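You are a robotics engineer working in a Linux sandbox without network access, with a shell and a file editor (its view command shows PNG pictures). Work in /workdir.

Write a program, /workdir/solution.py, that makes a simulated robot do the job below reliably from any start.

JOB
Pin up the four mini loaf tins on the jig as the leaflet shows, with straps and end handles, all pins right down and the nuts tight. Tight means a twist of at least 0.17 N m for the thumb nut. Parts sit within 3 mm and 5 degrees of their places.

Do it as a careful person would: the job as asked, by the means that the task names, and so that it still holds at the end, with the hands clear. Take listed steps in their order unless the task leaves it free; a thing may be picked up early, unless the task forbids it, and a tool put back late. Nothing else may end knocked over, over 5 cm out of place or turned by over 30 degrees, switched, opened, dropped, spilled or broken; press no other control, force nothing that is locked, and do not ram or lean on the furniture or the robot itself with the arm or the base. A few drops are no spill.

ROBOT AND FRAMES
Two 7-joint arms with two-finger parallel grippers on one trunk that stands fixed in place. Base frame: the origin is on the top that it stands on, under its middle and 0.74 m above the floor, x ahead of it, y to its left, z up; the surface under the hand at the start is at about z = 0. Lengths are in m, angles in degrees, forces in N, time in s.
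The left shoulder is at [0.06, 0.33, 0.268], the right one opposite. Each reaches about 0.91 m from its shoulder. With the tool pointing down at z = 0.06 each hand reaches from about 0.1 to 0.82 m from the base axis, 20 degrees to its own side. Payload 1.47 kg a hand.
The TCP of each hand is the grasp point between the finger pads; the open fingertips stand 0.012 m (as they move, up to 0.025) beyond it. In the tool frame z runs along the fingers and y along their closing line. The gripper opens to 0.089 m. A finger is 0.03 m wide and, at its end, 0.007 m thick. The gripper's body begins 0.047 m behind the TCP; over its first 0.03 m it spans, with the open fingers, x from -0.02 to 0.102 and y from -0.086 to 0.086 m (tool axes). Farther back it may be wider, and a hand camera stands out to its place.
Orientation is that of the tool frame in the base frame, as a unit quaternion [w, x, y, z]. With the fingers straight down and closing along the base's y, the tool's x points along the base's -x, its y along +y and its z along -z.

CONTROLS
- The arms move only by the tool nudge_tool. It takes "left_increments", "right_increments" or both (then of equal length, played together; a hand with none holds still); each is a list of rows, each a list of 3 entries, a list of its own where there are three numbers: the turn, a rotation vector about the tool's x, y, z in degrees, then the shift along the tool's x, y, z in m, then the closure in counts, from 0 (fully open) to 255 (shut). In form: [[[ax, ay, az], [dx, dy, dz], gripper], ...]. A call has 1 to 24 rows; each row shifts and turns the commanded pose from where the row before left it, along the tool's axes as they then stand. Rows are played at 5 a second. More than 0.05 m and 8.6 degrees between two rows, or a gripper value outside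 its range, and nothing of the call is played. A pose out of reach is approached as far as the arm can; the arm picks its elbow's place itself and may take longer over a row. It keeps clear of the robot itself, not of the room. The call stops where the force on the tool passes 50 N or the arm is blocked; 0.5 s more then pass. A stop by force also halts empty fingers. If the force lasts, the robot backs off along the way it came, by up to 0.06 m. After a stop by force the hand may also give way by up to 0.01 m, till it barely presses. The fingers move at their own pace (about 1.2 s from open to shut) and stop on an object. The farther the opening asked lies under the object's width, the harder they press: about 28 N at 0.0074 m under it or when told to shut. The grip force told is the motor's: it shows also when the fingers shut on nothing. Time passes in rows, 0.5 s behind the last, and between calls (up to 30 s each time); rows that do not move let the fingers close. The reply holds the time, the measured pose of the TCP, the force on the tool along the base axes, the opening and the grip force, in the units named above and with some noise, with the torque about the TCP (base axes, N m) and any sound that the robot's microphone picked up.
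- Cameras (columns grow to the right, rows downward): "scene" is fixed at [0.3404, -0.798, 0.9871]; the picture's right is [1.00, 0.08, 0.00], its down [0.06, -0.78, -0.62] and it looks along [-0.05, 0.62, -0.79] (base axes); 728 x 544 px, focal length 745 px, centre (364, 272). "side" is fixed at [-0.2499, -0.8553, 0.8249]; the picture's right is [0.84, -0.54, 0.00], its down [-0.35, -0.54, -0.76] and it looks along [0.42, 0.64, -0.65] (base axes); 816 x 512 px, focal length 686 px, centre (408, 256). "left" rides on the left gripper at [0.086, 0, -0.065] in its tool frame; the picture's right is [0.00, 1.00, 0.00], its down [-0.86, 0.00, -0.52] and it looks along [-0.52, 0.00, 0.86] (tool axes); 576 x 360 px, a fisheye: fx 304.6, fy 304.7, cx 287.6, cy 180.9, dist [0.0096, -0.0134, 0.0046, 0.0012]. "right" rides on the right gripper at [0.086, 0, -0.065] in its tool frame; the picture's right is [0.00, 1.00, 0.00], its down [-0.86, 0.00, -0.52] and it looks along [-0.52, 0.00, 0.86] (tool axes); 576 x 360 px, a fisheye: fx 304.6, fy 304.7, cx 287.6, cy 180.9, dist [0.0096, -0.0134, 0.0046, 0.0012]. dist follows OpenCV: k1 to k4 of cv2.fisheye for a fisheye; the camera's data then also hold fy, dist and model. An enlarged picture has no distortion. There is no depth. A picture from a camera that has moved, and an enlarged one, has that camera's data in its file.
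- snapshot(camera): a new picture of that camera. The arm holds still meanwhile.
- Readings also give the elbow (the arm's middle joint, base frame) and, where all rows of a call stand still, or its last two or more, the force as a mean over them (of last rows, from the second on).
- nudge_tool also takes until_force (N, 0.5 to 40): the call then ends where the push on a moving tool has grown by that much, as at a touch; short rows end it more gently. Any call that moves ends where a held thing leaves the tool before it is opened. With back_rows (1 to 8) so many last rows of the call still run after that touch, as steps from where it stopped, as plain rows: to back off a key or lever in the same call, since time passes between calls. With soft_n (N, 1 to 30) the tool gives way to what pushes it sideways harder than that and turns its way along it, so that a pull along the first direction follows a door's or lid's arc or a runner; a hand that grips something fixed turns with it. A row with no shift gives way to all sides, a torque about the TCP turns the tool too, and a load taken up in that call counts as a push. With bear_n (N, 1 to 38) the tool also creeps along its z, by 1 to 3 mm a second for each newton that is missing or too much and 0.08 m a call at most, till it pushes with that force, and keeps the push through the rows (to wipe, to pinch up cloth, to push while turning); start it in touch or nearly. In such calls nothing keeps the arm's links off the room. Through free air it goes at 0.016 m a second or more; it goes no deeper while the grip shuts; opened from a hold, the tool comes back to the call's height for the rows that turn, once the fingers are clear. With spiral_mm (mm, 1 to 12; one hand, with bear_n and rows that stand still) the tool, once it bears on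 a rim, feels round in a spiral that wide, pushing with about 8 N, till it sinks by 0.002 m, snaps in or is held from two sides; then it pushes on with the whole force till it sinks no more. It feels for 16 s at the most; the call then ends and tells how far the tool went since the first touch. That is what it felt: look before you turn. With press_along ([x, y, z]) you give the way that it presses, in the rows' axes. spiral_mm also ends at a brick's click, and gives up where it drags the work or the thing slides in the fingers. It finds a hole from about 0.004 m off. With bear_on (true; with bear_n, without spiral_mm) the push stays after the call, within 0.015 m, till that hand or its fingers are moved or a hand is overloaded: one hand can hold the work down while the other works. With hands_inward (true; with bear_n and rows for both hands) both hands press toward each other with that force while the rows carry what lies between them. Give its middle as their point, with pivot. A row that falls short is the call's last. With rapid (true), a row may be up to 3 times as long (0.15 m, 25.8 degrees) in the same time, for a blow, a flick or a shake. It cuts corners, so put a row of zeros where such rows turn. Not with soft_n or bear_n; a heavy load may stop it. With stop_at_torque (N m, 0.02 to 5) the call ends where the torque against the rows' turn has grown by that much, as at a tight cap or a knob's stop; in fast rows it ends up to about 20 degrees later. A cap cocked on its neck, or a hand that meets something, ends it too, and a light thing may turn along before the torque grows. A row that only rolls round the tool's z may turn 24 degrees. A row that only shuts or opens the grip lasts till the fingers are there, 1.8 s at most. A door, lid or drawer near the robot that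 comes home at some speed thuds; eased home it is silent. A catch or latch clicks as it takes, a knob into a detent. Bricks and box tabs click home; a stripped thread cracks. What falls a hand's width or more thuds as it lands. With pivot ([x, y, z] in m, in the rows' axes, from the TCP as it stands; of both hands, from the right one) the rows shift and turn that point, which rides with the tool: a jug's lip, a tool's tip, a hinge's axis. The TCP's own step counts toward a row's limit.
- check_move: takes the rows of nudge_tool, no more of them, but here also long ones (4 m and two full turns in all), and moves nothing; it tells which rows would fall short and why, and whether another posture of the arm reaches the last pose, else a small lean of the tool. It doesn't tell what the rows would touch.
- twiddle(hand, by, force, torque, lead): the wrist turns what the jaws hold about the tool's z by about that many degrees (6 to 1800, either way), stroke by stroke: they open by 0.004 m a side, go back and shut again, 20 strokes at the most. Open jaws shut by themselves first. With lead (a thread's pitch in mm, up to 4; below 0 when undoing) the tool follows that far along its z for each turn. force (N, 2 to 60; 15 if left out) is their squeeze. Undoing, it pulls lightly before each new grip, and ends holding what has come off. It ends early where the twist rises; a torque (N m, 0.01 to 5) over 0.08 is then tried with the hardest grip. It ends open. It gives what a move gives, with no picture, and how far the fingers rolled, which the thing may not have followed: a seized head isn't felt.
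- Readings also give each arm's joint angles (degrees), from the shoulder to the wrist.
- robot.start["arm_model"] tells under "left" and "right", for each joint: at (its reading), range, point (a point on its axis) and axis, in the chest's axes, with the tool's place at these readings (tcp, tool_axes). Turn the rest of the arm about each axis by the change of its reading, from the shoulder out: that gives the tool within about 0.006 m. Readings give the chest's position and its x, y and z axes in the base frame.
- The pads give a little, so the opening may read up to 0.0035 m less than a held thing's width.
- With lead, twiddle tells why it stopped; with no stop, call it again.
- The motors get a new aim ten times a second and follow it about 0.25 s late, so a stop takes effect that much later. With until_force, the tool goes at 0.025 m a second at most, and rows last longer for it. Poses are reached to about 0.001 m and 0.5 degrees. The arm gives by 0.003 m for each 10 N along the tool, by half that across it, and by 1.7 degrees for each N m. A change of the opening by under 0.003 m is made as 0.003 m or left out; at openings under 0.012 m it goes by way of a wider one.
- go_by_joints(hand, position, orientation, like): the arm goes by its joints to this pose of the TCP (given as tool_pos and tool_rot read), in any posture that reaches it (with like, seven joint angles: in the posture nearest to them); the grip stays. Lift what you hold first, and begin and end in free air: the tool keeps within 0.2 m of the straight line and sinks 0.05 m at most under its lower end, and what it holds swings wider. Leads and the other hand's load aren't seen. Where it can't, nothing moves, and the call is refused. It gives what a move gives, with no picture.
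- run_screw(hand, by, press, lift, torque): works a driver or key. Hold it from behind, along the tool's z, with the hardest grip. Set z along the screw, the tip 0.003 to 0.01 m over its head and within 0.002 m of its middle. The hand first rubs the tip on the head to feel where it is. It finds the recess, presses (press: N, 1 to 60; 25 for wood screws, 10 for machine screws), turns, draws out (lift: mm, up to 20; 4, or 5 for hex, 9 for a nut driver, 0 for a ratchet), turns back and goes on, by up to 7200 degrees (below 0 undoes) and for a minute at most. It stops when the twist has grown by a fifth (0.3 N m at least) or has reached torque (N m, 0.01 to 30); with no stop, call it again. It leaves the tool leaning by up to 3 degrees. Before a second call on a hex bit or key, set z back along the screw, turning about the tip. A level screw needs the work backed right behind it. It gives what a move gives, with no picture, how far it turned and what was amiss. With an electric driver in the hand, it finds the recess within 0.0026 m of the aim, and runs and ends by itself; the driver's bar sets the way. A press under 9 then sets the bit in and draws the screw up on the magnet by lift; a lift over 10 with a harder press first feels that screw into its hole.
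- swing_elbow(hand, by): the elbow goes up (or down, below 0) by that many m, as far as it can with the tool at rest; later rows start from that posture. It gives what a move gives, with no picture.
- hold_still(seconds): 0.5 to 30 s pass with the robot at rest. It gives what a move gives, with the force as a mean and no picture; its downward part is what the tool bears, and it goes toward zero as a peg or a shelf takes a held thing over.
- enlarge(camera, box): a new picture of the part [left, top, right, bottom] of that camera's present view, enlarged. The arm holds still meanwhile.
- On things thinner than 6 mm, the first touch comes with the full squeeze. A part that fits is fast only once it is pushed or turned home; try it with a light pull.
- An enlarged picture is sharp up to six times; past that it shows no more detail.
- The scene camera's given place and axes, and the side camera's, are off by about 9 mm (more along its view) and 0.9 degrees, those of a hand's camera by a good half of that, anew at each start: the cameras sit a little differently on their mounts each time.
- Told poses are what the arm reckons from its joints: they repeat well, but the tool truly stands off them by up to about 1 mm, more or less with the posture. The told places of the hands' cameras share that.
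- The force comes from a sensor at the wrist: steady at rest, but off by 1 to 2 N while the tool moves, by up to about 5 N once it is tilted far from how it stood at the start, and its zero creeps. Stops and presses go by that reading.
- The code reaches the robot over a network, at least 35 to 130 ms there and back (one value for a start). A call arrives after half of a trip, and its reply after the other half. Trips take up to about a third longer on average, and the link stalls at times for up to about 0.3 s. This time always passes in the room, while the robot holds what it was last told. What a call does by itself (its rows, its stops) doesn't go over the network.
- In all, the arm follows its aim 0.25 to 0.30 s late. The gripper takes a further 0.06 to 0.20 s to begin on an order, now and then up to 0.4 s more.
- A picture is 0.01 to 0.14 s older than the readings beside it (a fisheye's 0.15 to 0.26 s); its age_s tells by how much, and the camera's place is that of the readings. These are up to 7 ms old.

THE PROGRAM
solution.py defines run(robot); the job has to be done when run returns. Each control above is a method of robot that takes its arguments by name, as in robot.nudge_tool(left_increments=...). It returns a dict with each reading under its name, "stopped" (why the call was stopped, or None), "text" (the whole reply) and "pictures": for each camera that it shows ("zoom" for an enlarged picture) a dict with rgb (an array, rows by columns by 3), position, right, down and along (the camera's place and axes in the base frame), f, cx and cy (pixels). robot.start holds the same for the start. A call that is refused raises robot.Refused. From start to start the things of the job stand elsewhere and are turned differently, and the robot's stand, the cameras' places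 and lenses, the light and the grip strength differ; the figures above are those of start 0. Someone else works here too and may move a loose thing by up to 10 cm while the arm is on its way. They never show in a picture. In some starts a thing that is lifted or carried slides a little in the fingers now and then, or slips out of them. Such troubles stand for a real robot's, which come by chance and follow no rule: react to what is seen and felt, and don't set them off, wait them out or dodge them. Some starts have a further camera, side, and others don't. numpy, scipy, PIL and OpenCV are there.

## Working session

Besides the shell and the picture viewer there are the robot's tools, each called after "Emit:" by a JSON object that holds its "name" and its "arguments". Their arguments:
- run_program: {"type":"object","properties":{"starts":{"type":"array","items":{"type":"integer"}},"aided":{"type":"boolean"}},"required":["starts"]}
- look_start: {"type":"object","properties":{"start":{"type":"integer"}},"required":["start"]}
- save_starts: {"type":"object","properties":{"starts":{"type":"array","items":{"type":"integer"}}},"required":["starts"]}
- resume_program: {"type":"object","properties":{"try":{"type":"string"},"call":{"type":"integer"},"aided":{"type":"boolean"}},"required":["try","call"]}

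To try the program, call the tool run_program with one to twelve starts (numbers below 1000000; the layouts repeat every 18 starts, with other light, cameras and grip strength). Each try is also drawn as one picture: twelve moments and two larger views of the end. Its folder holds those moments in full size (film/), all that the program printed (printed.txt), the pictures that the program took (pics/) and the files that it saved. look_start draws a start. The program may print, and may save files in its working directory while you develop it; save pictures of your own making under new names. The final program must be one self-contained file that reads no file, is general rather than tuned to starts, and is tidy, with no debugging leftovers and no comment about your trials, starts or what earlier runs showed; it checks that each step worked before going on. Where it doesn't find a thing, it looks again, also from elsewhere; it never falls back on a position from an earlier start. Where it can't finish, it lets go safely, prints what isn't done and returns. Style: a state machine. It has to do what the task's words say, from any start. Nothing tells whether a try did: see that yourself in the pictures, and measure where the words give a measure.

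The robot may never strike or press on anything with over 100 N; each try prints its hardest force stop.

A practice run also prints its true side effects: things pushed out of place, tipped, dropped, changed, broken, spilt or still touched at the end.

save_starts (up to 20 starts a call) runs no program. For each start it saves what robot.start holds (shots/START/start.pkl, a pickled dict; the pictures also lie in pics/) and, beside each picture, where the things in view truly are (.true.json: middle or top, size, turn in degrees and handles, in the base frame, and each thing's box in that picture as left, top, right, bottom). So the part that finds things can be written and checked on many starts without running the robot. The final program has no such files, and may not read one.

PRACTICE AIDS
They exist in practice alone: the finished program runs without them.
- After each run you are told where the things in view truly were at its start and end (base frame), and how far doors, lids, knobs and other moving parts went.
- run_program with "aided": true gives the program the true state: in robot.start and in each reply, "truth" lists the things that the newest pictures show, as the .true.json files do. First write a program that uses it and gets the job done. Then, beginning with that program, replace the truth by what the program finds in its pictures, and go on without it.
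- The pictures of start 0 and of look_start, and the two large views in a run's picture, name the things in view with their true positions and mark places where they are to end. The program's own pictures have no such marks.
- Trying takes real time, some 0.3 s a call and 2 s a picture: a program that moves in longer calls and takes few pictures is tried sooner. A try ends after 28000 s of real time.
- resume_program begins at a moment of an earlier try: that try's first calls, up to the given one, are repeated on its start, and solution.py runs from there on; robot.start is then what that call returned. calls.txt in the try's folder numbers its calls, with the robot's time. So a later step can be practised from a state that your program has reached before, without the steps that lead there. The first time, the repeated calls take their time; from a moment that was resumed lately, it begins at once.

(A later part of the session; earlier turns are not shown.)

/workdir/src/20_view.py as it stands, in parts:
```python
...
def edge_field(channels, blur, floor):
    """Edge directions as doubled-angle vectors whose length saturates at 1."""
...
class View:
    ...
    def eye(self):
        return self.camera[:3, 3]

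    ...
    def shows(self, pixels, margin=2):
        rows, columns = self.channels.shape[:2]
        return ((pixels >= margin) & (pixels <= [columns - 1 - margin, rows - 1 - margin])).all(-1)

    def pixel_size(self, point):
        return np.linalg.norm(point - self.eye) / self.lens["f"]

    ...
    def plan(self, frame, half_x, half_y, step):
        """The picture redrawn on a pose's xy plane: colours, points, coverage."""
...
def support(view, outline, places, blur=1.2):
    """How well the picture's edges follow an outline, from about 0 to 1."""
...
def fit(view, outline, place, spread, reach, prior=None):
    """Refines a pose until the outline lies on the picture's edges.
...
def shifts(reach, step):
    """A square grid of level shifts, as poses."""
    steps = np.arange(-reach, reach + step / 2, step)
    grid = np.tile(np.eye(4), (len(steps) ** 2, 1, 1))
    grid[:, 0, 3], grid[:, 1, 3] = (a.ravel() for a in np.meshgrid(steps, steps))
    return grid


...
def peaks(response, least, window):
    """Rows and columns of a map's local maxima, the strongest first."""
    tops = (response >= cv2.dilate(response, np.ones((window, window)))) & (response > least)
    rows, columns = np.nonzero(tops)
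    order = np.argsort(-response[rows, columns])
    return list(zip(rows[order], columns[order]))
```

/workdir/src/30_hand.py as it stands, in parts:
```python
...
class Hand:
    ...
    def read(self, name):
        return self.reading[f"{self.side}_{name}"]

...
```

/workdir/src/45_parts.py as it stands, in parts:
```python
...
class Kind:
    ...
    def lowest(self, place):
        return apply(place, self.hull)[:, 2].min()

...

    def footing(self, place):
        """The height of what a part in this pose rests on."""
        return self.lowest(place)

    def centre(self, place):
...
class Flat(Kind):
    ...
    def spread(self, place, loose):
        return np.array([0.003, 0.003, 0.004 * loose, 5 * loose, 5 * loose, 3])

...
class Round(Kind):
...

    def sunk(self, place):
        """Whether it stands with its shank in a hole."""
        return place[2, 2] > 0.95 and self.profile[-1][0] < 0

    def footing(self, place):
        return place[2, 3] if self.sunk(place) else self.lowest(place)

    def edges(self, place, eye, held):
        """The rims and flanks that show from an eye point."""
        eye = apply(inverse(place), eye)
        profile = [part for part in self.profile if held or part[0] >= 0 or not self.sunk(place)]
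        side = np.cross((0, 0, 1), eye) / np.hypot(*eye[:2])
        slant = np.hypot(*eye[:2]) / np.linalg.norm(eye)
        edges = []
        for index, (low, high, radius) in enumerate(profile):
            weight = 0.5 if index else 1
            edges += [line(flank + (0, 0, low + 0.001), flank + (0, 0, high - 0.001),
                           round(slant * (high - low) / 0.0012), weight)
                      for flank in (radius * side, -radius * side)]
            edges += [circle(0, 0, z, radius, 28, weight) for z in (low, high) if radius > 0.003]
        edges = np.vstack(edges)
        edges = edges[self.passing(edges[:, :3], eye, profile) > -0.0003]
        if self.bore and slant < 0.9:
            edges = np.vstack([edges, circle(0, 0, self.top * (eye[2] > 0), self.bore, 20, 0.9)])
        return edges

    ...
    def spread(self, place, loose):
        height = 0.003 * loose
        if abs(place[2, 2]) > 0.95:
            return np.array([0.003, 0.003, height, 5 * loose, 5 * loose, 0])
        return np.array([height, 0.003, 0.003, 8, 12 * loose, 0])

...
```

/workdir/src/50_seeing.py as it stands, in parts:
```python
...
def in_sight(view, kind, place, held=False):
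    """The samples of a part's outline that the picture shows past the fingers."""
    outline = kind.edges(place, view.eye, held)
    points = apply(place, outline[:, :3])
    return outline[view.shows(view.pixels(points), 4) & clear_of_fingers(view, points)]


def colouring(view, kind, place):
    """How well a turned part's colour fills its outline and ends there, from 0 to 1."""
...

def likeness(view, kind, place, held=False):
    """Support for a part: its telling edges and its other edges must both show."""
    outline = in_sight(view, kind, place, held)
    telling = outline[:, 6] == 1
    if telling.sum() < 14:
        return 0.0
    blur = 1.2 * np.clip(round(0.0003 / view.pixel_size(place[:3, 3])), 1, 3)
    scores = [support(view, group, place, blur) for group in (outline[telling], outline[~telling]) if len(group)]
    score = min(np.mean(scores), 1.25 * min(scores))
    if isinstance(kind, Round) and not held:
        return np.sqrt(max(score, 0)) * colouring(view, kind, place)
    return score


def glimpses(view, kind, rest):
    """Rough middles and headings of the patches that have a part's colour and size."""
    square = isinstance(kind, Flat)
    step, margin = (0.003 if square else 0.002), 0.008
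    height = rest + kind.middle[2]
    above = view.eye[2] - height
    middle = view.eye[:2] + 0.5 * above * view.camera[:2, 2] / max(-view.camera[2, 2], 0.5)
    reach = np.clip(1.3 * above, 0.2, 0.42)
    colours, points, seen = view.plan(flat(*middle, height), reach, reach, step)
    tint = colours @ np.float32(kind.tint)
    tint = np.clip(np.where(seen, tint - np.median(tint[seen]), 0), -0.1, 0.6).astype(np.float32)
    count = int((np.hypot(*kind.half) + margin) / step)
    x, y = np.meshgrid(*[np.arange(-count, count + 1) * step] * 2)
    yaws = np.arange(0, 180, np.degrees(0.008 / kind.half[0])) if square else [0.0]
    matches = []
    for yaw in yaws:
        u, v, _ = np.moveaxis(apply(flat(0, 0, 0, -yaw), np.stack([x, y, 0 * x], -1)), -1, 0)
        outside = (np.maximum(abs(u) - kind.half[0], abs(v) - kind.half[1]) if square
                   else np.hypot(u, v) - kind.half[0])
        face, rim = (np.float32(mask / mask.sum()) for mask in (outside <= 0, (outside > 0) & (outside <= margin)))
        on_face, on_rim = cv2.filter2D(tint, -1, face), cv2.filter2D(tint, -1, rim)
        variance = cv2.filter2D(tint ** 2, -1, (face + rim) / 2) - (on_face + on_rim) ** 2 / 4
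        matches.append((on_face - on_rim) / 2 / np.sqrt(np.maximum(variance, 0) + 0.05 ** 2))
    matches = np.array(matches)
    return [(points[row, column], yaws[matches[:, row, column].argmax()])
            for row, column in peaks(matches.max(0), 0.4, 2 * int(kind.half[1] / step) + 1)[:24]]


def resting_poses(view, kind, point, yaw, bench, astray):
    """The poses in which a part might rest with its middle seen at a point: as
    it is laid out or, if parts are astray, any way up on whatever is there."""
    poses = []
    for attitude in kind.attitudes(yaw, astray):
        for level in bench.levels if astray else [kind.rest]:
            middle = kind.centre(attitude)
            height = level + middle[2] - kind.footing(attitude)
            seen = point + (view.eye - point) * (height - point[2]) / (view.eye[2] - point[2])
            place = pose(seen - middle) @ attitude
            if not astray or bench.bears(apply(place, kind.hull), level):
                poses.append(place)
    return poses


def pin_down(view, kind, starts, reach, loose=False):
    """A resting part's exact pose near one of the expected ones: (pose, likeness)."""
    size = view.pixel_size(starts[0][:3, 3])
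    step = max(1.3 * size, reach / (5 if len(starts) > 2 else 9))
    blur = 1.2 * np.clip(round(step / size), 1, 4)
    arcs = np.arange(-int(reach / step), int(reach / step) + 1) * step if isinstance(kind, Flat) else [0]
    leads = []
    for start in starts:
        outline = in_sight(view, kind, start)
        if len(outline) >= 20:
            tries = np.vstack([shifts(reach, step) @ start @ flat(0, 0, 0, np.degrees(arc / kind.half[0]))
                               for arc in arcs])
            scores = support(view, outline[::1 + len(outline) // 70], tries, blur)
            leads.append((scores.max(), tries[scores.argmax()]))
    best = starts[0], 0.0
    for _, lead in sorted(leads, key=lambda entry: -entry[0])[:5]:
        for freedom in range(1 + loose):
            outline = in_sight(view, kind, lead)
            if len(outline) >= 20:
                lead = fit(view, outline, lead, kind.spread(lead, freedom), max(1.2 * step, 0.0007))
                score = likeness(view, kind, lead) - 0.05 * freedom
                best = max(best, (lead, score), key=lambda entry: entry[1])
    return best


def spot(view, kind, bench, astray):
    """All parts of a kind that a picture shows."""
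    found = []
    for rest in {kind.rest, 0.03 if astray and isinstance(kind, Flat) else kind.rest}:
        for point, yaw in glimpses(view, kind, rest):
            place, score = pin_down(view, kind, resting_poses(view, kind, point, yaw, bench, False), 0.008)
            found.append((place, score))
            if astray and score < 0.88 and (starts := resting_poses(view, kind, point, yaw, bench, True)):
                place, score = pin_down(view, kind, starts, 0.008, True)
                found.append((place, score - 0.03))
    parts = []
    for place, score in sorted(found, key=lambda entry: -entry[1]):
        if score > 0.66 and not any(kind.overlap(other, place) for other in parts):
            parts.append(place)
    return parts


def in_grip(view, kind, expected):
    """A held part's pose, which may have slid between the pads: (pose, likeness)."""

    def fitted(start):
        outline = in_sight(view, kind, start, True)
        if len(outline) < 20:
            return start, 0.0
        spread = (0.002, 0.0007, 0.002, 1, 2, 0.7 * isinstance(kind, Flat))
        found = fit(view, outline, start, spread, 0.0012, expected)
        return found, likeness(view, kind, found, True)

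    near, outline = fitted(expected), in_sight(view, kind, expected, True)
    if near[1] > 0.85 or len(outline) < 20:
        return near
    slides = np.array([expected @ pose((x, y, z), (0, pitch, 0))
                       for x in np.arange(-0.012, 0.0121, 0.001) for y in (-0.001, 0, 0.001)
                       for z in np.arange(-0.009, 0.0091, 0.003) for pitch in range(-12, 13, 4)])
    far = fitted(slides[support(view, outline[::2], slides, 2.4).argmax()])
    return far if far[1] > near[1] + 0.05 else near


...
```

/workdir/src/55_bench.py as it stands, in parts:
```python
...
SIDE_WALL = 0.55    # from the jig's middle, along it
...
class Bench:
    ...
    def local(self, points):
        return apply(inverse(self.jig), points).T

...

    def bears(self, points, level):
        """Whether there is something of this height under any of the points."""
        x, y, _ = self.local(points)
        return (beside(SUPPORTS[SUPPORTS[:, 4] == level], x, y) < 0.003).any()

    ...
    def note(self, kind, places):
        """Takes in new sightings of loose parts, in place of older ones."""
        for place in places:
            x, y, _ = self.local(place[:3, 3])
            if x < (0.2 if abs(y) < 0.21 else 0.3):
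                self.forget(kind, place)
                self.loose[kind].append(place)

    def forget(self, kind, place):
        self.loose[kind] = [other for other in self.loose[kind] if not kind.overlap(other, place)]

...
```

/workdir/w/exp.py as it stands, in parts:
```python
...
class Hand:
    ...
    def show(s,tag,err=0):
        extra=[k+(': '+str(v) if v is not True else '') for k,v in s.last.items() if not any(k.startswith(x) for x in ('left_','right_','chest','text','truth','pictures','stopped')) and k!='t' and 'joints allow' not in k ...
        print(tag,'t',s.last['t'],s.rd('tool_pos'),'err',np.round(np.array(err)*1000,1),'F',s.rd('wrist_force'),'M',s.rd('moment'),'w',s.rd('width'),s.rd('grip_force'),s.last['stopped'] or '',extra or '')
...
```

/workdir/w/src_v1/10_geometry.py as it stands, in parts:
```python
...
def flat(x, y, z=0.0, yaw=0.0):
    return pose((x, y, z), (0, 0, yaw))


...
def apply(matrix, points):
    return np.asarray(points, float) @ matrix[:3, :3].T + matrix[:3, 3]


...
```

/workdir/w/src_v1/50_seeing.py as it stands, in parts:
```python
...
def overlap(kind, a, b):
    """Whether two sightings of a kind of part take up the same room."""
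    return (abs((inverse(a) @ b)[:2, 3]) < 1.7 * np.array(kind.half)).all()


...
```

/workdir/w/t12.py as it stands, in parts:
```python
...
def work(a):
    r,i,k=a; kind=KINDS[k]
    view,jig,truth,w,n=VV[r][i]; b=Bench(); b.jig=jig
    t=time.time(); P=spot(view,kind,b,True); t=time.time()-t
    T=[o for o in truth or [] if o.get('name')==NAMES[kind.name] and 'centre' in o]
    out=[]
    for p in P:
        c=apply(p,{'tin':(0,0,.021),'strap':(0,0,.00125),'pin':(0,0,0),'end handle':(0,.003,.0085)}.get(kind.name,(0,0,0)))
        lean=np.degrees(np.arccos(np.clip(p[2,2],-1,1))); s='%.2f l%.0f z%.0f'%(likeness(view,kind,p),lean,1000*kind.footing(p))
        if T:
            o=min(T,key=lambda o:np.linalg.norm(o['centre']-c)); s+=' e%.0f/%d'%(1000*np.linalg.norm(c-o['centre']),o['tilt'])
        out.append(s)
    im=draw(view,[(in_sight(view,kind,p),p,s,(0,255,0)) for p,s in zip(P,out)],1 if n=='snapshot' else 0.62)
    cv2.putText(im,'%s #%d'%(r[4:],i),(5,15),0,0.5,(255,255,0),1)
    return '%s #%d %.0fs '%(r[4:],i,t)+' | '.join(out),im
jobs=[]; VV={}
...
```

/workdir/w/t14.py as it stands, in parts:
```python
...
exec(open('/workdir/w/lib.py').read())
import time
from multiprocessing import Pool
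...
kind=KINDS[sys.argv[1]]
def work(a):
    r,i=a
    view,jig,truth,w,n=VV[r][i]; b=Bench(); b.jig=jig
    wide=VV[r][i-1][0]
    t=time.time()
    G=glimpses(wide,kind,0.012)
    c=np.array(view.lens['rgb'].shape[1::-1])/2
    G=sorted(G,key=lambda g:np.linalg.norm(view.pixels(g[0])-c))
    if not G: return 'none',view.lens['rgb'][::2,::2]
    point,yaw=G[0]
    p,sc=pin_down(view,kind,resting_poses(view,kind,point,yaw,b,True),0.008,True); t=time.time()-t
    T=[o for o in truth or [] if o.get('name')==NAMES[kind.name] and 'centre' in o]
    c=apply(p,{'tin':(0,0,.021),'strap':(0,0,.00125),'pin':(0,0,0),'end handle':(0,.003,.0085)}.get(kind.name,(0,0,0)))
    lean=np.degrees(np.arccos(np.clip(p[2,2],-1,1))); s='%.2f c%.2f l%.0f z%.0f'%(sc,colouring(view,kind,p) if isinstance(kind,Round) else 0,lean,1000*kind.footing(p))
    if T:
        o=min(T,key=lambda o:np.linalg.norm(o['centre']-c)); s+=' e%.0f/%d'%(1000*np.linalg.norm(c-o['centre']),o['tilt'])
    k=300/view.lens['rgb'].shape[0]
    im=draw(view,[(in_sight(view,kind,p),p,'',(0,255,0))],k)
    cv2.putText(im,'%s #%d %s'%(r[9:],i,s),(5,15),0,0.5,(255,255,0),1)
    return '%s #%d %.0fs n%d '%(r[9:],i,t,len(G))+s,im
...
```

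View /workdir/w/m1.png

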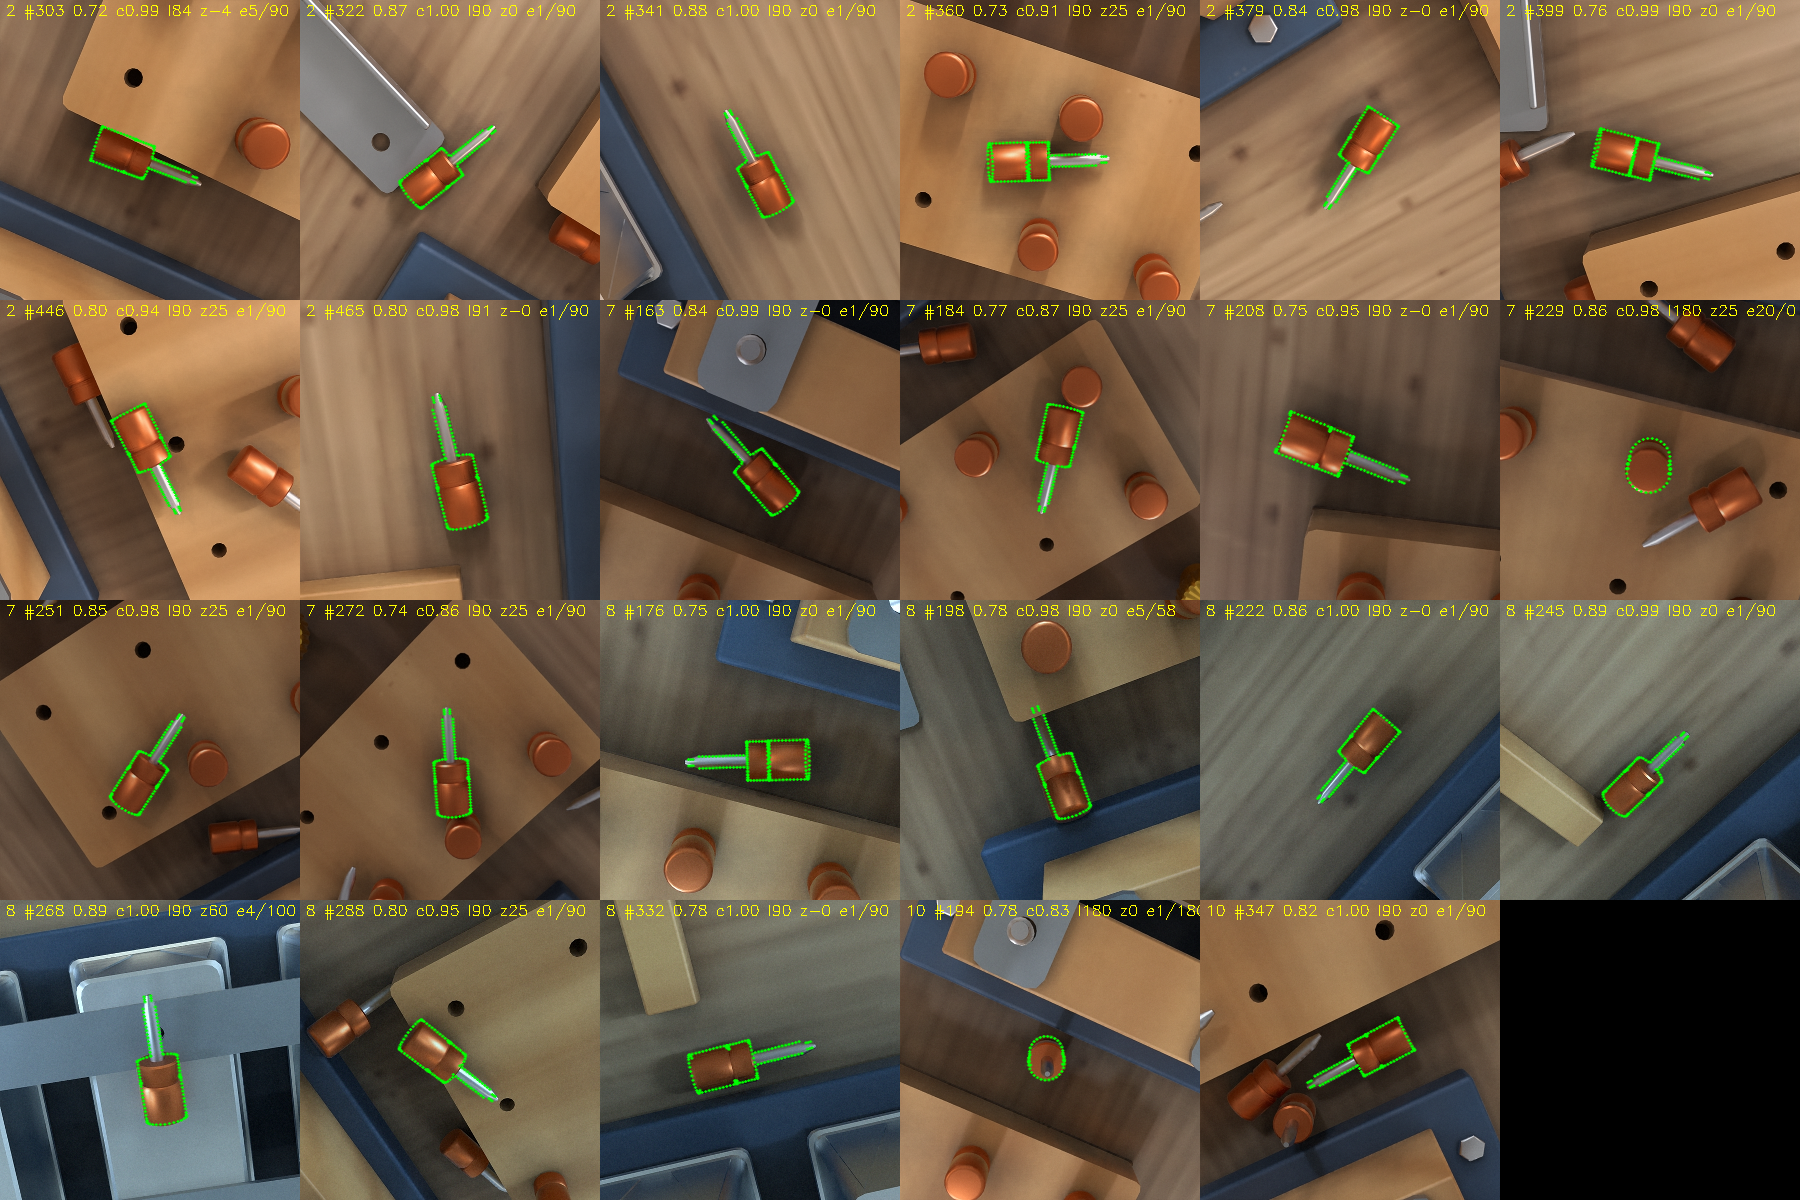

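```bash
cd /workdir; python3 - <<'EOF'
p='src/45_parts.py'; s=open(p).read()
s=s.replace("            weight = 0.5 if index else 1\n","            weight = (1, 0.5, 0.6, 0.6)[index]\n")
open(p,'w').write(s)
p='src/50_seeing.py'; s=open(p).read()
old=s[s.index('def likeness'):s.index('def glimpses')]
new='''def likeness(view, kind, place, held=False):
    """Support for a part: each group of its edges must show."""
    outline = in_sight(view, kind, place, held)
    weights, counts = np.unique(outline[:, 6], return_counts=True)
    if counts[weights == 1].sum() < 14:
        return 0.0
    blur = 1.2 * np.clip(round(0.0003 / view.pixel_size(place[:3, 3])), 1, 3)
    scores = [support(view, outline[outline[:, 6] == weight], place, blur) for weight in weights[counts >= 6]]
    score = min(np.mean(scores), 1.25 * min(scores))
    if isinstance(kind, Round) and not held:
        return np.sqrt(max(score, 0)) * colouring(view, kind, place)
    return score


'''
s=s.replace(old,new)
s=s.replace('''        for level in bench.levels if astray else [kind.rest]:
''','''        for level in bench.levels if astray and not kind.sunk(attitude) else [kind.rest]:
''')
open(p,'w').write(s)
p='src/45_parts.py'; s=open(p).read()
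s=s.replace('''    def footing(self, place):
        """The height of what a part in this pose rests on."""
        return self.lowest(place)
''','''    def sunk(self, place):
        """Whether it stands with a shank in a hole."""
        return place[2, 2] > 0.95 and self.hull[:, 2].min() < 0

    def footing(self, place):
        """The height of what a part in this pose rests on."""
        return place[2, 3] if self.sunk(place) else self.lowest(place)
''')
s=s.replace('''    def sunk(self, place):
        """Whether it stands with its shank in a hole."""
        return place[2, 2] > 0.95 and self.profile[-1][0] < 0

    def footing(self, place):
        return place[2, 3] if self.sunk(place) else self.lowest(place)

''','')
open(p,'w').write(s)
EOF
OMP_NUM_THREADS=1 python3 w/t14.py pin 2 7 8 10 | cut -d' ' -f1,2,5- | paste - - ; OMP_NUM_THREADS=1 python3 w/t14.py tin 11 18 35; cp w/m1.png w/a.png;  OMP_NUM_THREADS=1 python3 w/t14.py handle 2 8 10;  cp w/m1.png w/b.png; OMP_NUM_THREADS=1 python3 w/t14.py strap 18; python3 -c "
import cv2,numpy as np
I=[cv2.imread('w/%s.png'%n) for n in ('a','b','m1')]; W=max(i.shape[1] for i in I)
cv2.imwrite('w/m1.png',np.vstack([np.pad(i,((0,0),(0,W-i.shape[1]),(0,0))) for i in I]))"
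```

```text
2 #303 0.67 c0.99 l84 z-4 e5/90	2 #322 0.87 c1.00 l90 z0 e1/90
2 #341 0.88 c1.00 l90 z0 e1/90	2 #360 0.76 c0.91 l90 z25 e1/90
2 #379 0.84 c0.98 l90 z-0 e1/90	2 #399 0.80 c0.99 l90 z0 e1/90
2 #446 0.80 c0.94 l90 z25 e1/90	2 #465 0.82 c0.99 l90 z0 e1/90
7 #163 0.83 c0.98 l90 z0 e1/90	7 #184 0.77 c0.87 l90 z25 e1/90
7 #208 0.74 c0.97 l89 z6 e6/90	7 #229 0.86 c0.98 l180 z25 e20/0
7 #251 0.83 c0.98 l90 z25 e1/90	7 #272 0.74 c0.86 l90 z25 e1/90
8 #176 0.77 c1.00 l88 z4 e4/90	8 #198 0.77 c0.98 l90 z0 e5/58
8 #222 0.86 c1.00 l90 z-0 e1/90	8 #245 0.89 c0.99 l90 z0 e1/90
8 #268 0.88 c1.00 l90 z60 e4/100	8 #288 0.80 c0.95 l90 z25 e1/90
8 #332 0.77 c1.00 l90 z-0 e1/90	10 #194 0.78 c0.83 l180 z0 e1/180
10 #347 0.82 c1.00 l90 z0 e1/90	
11 #69 1s n9 0.96 c0.00 l0 z-0 e1/0
11 #88 1s n6 0.23 c0.00 l20 z15 e86/0
11 #110 1s n8 0.98 c0.00 l0 z-0 e3/0
11 #134 1s n8 0.95 c0.00 l0 z-0 e1/0
18 #66 1s n9 0.14 c0.00 l20 z-0 e41/0
18 #88 1s n6 0.35 c0.00 l30 z17 e64/18
18 #144 1s n14 0.87 c0.00 l0 z-0 e0/0
18 #178 1s n12 0.95 c0.00 l0 z-0 e1/0
35 #48 1s n14 0.01 c0.00 l15 z-0 e14/58
2 #487 1s n19 0.98 c0.00 l20 z-0 e1/20
2 #510 1s n18 0.97 c0.00 l0 z0 e2/0
8 #356 1s n15 0.96 c0.00 l0 z0 e1/0
8 #376 1s n20 0.82 c0.00 l1 z2 e1/3
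10 #372 1s n19 0.96 c0.00 l0 z25 e1/0
10 #391 1s n17 0.96 c0.00 l0 z-0 e1/0
18 #219 1s n24 0.14 c0.00 l0 z16 e55/0
```

View /workdir/w/m1.png

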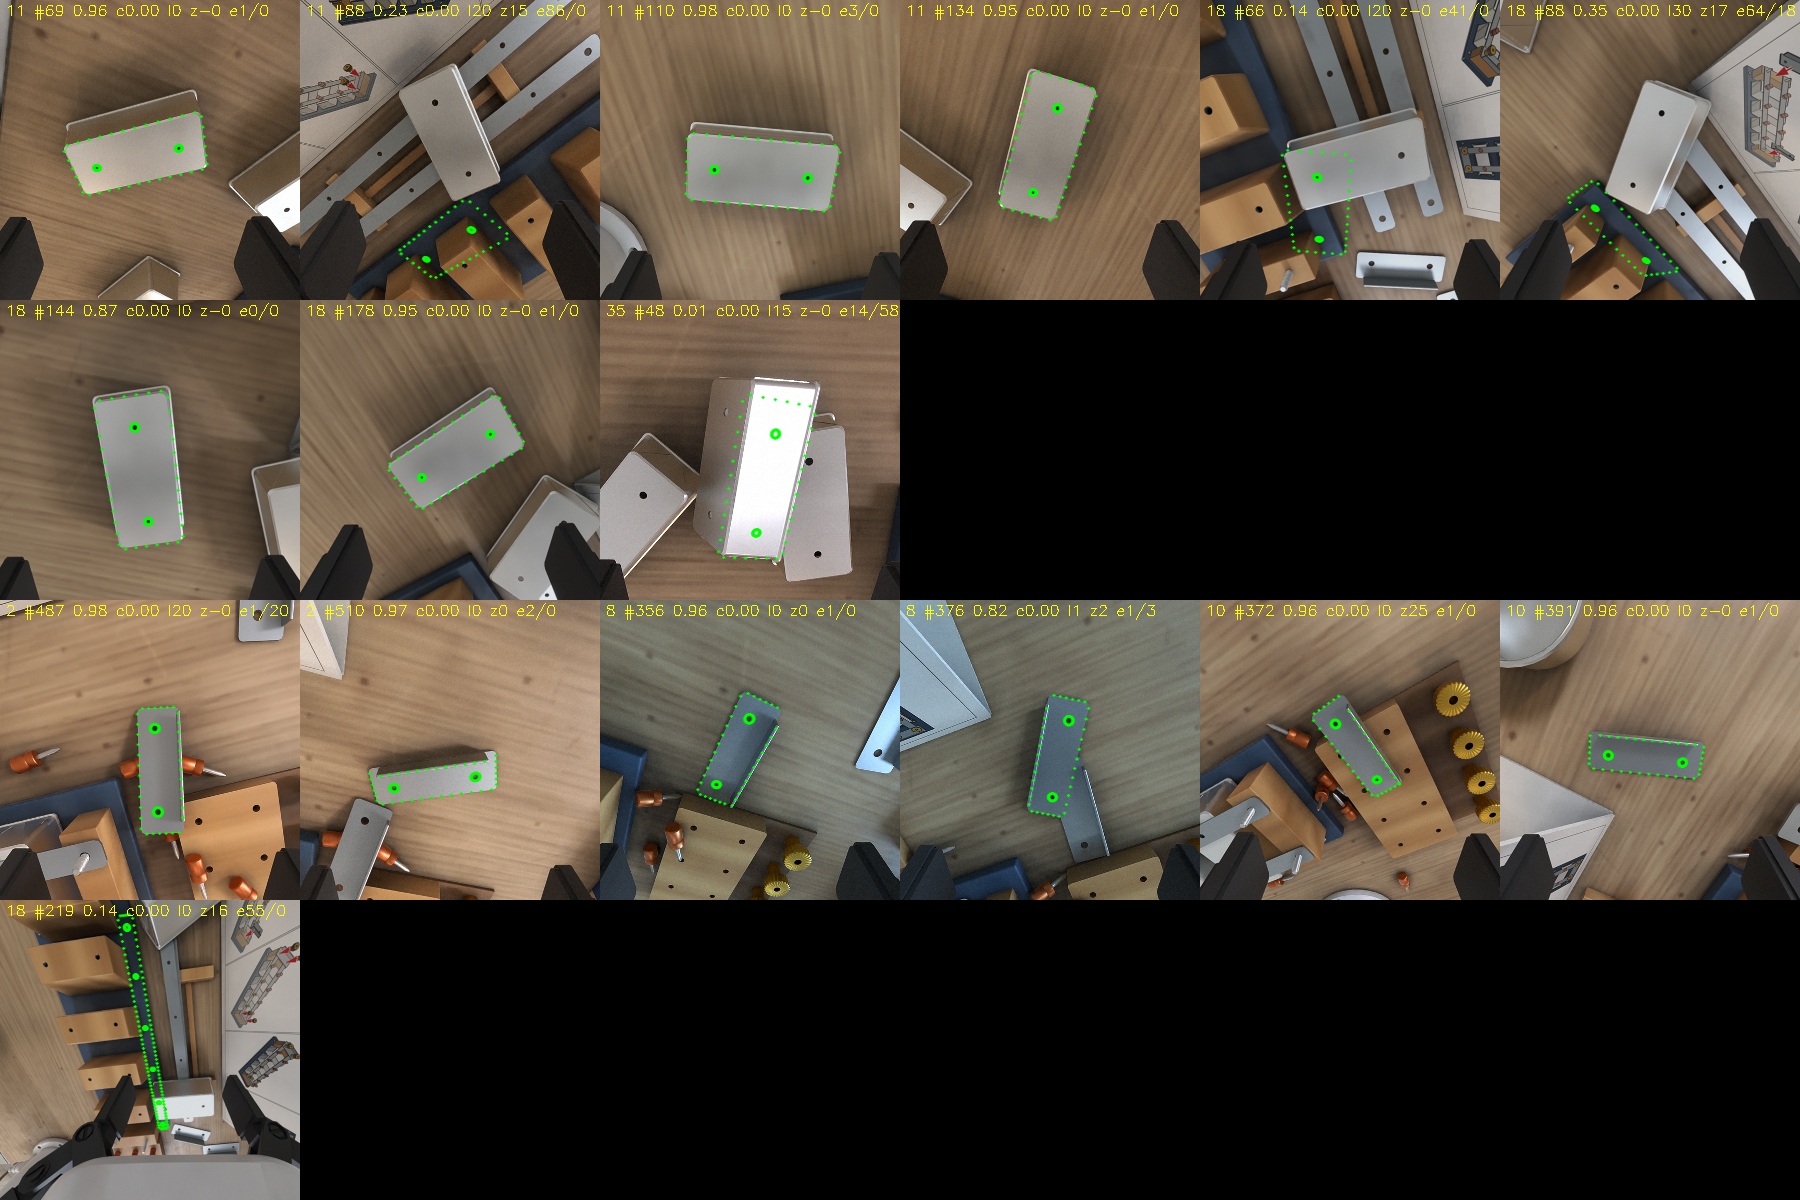

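```bash
cd /workdir; python3 - <<'EOF'
p='src/50_seeing.py'; s=open(p).read()
old=s[s.index('def glimpses'):s.index('def resting_poses')]
new='''def glimpses(view, kind, astray):
    """Rough middles and headings of the patches that have a part's colour and size.
    A flat part that is astray may lie on its like, where only its edges show."""
    square = isinstance(kind, Flat)
    step, margin = (0.003 if square else 0.002), 0.008
    height = (0.012 if astray else kind.rest) + kind.middle[2]
    above = view.eye[2] - height
    middle = view.eye[:2] + 0.5 * above * view.camera[:2, 2] / max(-view.camera[2, 2], 0.5)
    reach = np.clip(1.3 * above, 0.2, 0.42)
    colours, points, seen = view.plan(flat(*middle, height), reach, reach, step)
    tint = colours @ np.float32(kind.tint)
    tint = np.clip(np.where(seen, tint - np.median(tint[seen]), 0), -0.1, 0.6).astype(np.float32)
    field = np.float32(edge_field(colours, 0.7, 0.03) * seen[..., None])
    count = int((np.hypot(*kind.half) + margin) / step)
    x, y = np.meshgrid(*[np.arange(-count, count + 1) * step] * 2)
    yaws = np.arange(0, 180, np.degrees(0.008 / kind.half[0])) if square else [0.0]

    def mean(image, mask):
        return cv2.filter2D(image, -1, np.float32(mask / mask.sum()))

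    by_colour, by_edges = [], []
    for yaw in yaws:
        u, v, _ = np.moveaxis(apply(flat(0, 0, 0, -yaw), np.stack([x, y, 0 * x], -1)), -1, 0)
        ends, sides = abs(u) - kind.half[0], abs(v) - kind.half[1]
        outside = np.maximum(ends, sides) if square else np.hypot(u, v) - kind.half[0]
        masks = outside <= 0, (outside > 0) & (outside <= margin)
        on_face, on_rim = (mean(tint, mask) for mask in masks)
        variance = sum(mean(tint ** 2, mask) for mask in masks) / 2 - (on_face + on_rim) ** 2 / 4
        by_colour.append((on_face - on_rim) / 2 / np.sqrt(np.maximum(variance, 0) + 0.05 ** 2))
        if square and astray:
            along = field @ np.float32([np.cos(np.radians(2 * yaw)), np.sin(np.radians(2 * yaw))])
            rim = abs(outside) < 0.6 * step
            by_edges.append(np.min([mean(along, rim & (ends > sides))]
                                   + [mean(-along, rim & (ends < sides) & (v * side > 0)) for side in (-1, 1)], 0))
    return [(points[row, column], yaws[matches[:, row, column].argmax()])
            for matches, most in ((np.array(by_colour), 24), (np.array(by_edges), 8)) if len(matches)
            for row, column in peaks(matches.max(0), 0.4, 2 * int(kind.half[1] / step) + 1)[:most]]


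'''
s=s.replace(old,new)
open(p,'w').write(s)
p='w/t14.py'; s=open(p).read()
s=s.replace("G=glimpses(wide,kind,0.012)","G=glimpses(wide,kind,True)")
s=s.replace("""    point,yaw=G[0]
    p,sc=pin_down(view,kind,resting_poses(view,kind,point,yaw,b,True),0.008,True); t=time.time()-t""","""    p,sc=max((pin_down(view,kind,resting_poses(view,kind,point,yaw,b,True),0.008,True) for point,yaw in G[:1+2*isinstance(kind,Flat)]),key=lambda e:e[1]); t=time.time()-t""")
open(p,'w').write(s)
EOF
OMP_NUM_THREADS=1 python3 w/t14.py tin 11 18 35; cp w/m1.png w/a.png;  OMP_NUM_THREADS=1 python3 w/t14.py handle 2 8 10;  cp w/m1.png w/b.png; OMP_NUM_THREADS=1 python3 w/t14.py strap 18; python3 -c "
import cv2,numpy as np
I=[cv2.imread('w/%s.png'%n) for n in ('a','m1')]; W=max(i.shape[1] for i in I)
cv2.imwrite('w/m1.png',np.vstack([np.pad(i,((0,0),(0,W-i.shape[1]),(0,0))) for i in I]))"
```

```text
11 #69 1s n11 0.96 c0.00 l0 z-0 e1/0
11 #88 2s n12 0.94 c0.00 l0 z16 e2/0
11 #110 1s n10 0.98 c0.00 l0 z-0 e3/0
11 #134 1s n10 0.97 c0.00 l0 z-0 e1/0
18 #66 2s n17 0.95 c0.00 l0 z15 e2/0
18 #88 2s n8 0.95 c0.00 l15 z-1 e3/18
18 #144 1s n16 0.87 c0.00 l10 z-0 e10/0
18 #178 1s n14 0.95 c0.00 l0 z-0 e1/0
35 #48 1s n18 0.13 c0.00 l10 z0 e30/0
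2 #487 3s n27 0.98 c0.00 l20 z-0 e1/20
2 #510 2s n25 0.97 c0.00 l0 z0 e2/0
8 #356 2s n20 0.96 c0.00 l0 z0 e1/0
8 #376 2s n23 0.82 c0.00 l1 z2 e1/3
10 #372 2s n26 0.96 c0.00 l0 z25 e1/0
10 #391 2s n20 0.96 c0.00 l0 z-0 e1/0
18 #219 3s n25 0.14 c0.00 l0 z16 e55/0
```

```bash
cd /workdir; python3 - <<'EOF'
p='src/50_seeing.py'; s=open(p).read()
old=s[s.index('def pin_down'):s.index('def in_grip')]
new='''def pin_down(view, kind, starts, reach, loose=False):
    """A resting part's exact pose near one of the expected ones: (pose, likeness).
    Where two poses fit alike, the plainer one wins."""
    size = view.pixel_size(starts[0][:3, 3])
    step = max(1.3 * size, reach / (5 if len(starts) > 2 else 9))
    blur = 1.2 * np.clip(round(step / size), 1, 4)
    arcs = np.arange(-int(reach / step), int(reach / step) + 1) * step if isinstance(kind, Flat) else [0]
    leads = []
    for start in starts:
        outline = in_sight(view, kind, start)
        if len(outline) >= 20:
            tries = np.vstack([shifts(reach, step) @ start @ flat(0, 0, 0, np.degrees(arc / kind.half[0]))
                               for arc in arcs])
            scores = support(view, outline[::1 + len(outline) // 70], tries, blur)
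            leads.append((scores.max(), tries[scores.argmax()]))
    best = starts[0], 0.0
    for _, lead in sorted(leads, key=lambda entry: -entry[0])[:8]:
        oddness = 0.03 * loose * (lead[2, 2] < 0.999)
        for freedom in range(1 + loose):
            outline = in_sight(view, kind, lead)
            if len(outline) >= 20:
                lead = fit(view, outline, lead, kind.spread(lead, freedom), max(1.2 * step, 0.0007))
                score = likeness(view, kind, lead) - oddness - 0.07 * freedom
                best = max(best, (lead, score), key=lambda entry: entry[1])
    return best


def spot(view, kind, bench, closer=None):
    """All parts of a kind that a picture shows.  Parts that are astray are made out in
    enlarged pictures, which `closer` takes."""
    found, astray = [], closer is not None
    for point, yaw in glimpses(view, kind, astray):
        starts = resting_poses(view, kind, point, yaw, bench, False)
        if bench.in_range(point) and not any(kind.overlap(place, starts[0]) for place, score in found if score > 0.85):
            entry = pin_down(view, kind, starts, 0.008)
            if astray and (isinstance(kind, Flat) or colouring(view, kind, starts[0]) > 0.3):
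                starts = resting_poses(view, kind, point, yaw, bench, True)
                entry = pin_down(closer(starts[0], 0.015), kind, starts, 0.008, True)
            found.append(entry)
    parts = []
    for place, score in sorted(found, key=lambda entry: -entry[1]):
        if score > 0.64 and not any(kind.overlap(other, place) for other in parts):
            parts.append(place)
    return parts


'''
s=s.replace(old,new)
open(p,'w').write(s)
p='src/55_bench.py'; s=open(p).read()
s=s.replace('''    def bears(self''','''    def in_range(self, point):
        """Whether a point lies before the leaflet and the bowls."""
        x, y, _ = self.local(point)
        return -0.34 < x < (0.2 if abs(y) < 0.21 else 0.3) and -0.6 < y < SIDE_WALL

    def bears(self''')
s=s.replace('''            x, y, _ = self.local(place[:3, 3])
            if x < (0.2 if abs(y) < 0.21 else 0.3):
                self.forget(kind, place)
                self.loose[kind].append(place)
''','''            self.forget(kind, place)
            self.loose[kind].append(place)
''')
open(p,'w').write(s)
p='w/t12.py'; s=open(p).read()
s=s.replace("P=spot(view,kind,b,True)","N=[]; P=spot(view,kind,b,(lambda *a:(N.append(1),view)[1]) if not os.environ.get('PLAIN') else None)").replace("import time","import time,os").replace("'%s #%d %.0fs '%(r[4:],i,t)","'%s #%d %.0fs z%d '%(r[4:],i,t,len(N))").replace("Pool(8)","Pool(2)")
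open(p,'w').write(s)
EOF
OMP_NUM_THREADS=1 python3 w/t14.py pin 2 7 8 10 | cut -d' ' -f1,2,5- | paste - - - ; OMP_NUM_THREADS=1 python3 w/t12.py pin 2:315-390 8:211-258;  OMP_NUM_THREADS=1 python3 w/t12.py strap 18:180-222
```

```text
2 #303 0.62 c0.99 l84 z-4 e5/90	2 #322 0.84 c1.00 l90 z0 e1/90	2 #341 0.85 c1.00 l90 z0 e1/90
2 #360 0.73 c0.91 l90 z25 e1/90	2 #379 0.81 c0.98 l90 z-0 e1/90	2 #399 0.77 c0.99 l90 z0 e1/90
2 #446 0.77 c0.94 l90 z25 e1/90	2 #465 0.79 c0.99 l90 z0 e1/90	7 #163 0.80 c0.98 l90 z0 e1/90
7 #184 0.74 c0.87 l90 z25 e1/90	7 #208 0.70 c0.95 l90 z-0 e1/90	7 #229 0.83 c0.98 l180 z25 e20/0
7 #251 0.80 c0.98 l90 z25 e1/90	7 #272 0.71 c0.86 l90 z25 e1/90	8 #176 0.72 c1.00 l88 z4 e4/90
8 #198 0.74 c0.98 l90 z0 e5/58	8 #222 0.83 c1.00 l90 z-0 e1/90	8 #245 0.86 c0.99 l90 z0 e1/90
8 #268 0.85 c1.00 l90 z60 e4/100	8 #288 0.77 c0.95 l90 z25 e1/90	8 #332 0.74 c1.00 l90 z-0 e1/90
10 #194 0.75 c0.83 l180 z0 e1/180	10 #347 0.79 c1.00 l90 z0 e1/90	
start2 #318 10s z14 0.94 l0 z25 e1/0 | 0.93 l0 z25 e1/0 | 0.93 l0 z25 e1/0 | 0.91 l0 z25 e1/0 | 0.90 l0 z25 e1/0 | 0.86 l0 z25 e1/0 | 0.79 l90 z-0 e1/90 | 0.74 l90 z-0 e1/90
start2 #321 6s z9 0.94 l0 z25 e1/0 | 0.94 l0 z25 e1/0 | 0.94 l0 z25 e1/0 | 0.93 l0 z25 e1/0 | 0.93 l0 z25 e1/0 | 0.95 l90 z-0 e176/0 | 0.91 l0 z25 e1/0 | 0.85 l90 z-0 e1/90 | 0.71 l90 z-0 e1/90
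start2 #337 3s z3 0.76 l90 z-0 e2/90
start2 #340 3s z3 0.86 l90 z-0 e1/90 | 0.85 l90 z-0 e1/90 | 0.79 l90 z-0 e1/90
start2 #356 7s z9 0.95 l0 z25 e1/0 | 0.92 l0 z25 e1/0 | 0.92 l180 z25 e20/0 | 0.83 l0 z25 e1/0 | 0.81 l90 z-0 e2/90 | 0.74 l90 z-0 e2/90
start2 #359 9s z11 0.93 l0 z25 e1/0 | 0.92 l0 z25 e1/0 | 0.89 l0 z25 e1/0 | 0.88 l0 z25 e0/0 | 0.85 l90 z-0 e1/90 | 0.76 l90 z-0 e2/90 | 0.69 l90 z25 e1/90
start2 #375 8s z11 0.93 l0 z25 e1/0 | 0.90 l0 z25 e1/0 | 0.85 l0 z25 e0/0 | 0.83 l90 z-0 e1/90 | 0.81 l90 z-0 e1/90 | 0.78 l90 z-0 e2/90 | 0.74 l90 z25 e1/90 | 0.69 l90 z-0 e4/90
start2 #378 4s z5 0.87 l90 z-0 e1/90 | 0.83 l90 z-0 e1/90 | 0.86 l86 z25 e15/90
start8 #216 10s z9 0.94 l0 z25 e0/0 | 0.93 l0 z25 e0/0 | 0.92 l0 z25 e0/0 | 0.92 l0 z25 e0/0 | 0.88 l0 z25 e2/0 | 0.79 l90 z0 e1/90 | 0.74 l90 z-0 e1/90
start8 #221 3s z4 0.98 l90 z25 e16/0 | 0.91 l0 z25 e0/0 | 0.83 l90 z0 e1/90 | 0.82 l90 z0 e1/90
start8 #240 7s z8 0.89 l0 z25 e0/0 | 0.89 l0 z25 e1/0 | 0.88 l0 z25 e1/0 | 0.82 l90 z-0 e1/90 | 0.69 l90 z-0 e2/90
start8 #244 6s z6 0.92 l0 z25 e0/0 | 0.87 l90 z0 e1/90 | 0.72 l90 z0 e6/58
start18 #181 13s z21 
start18 #184 11s z10 
start18 #199 10s z17 0.69 l0 z15 e3/0
start18 #215 10s z15 
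start18 #218 15s z25 
start18 #222 11s z15 
```

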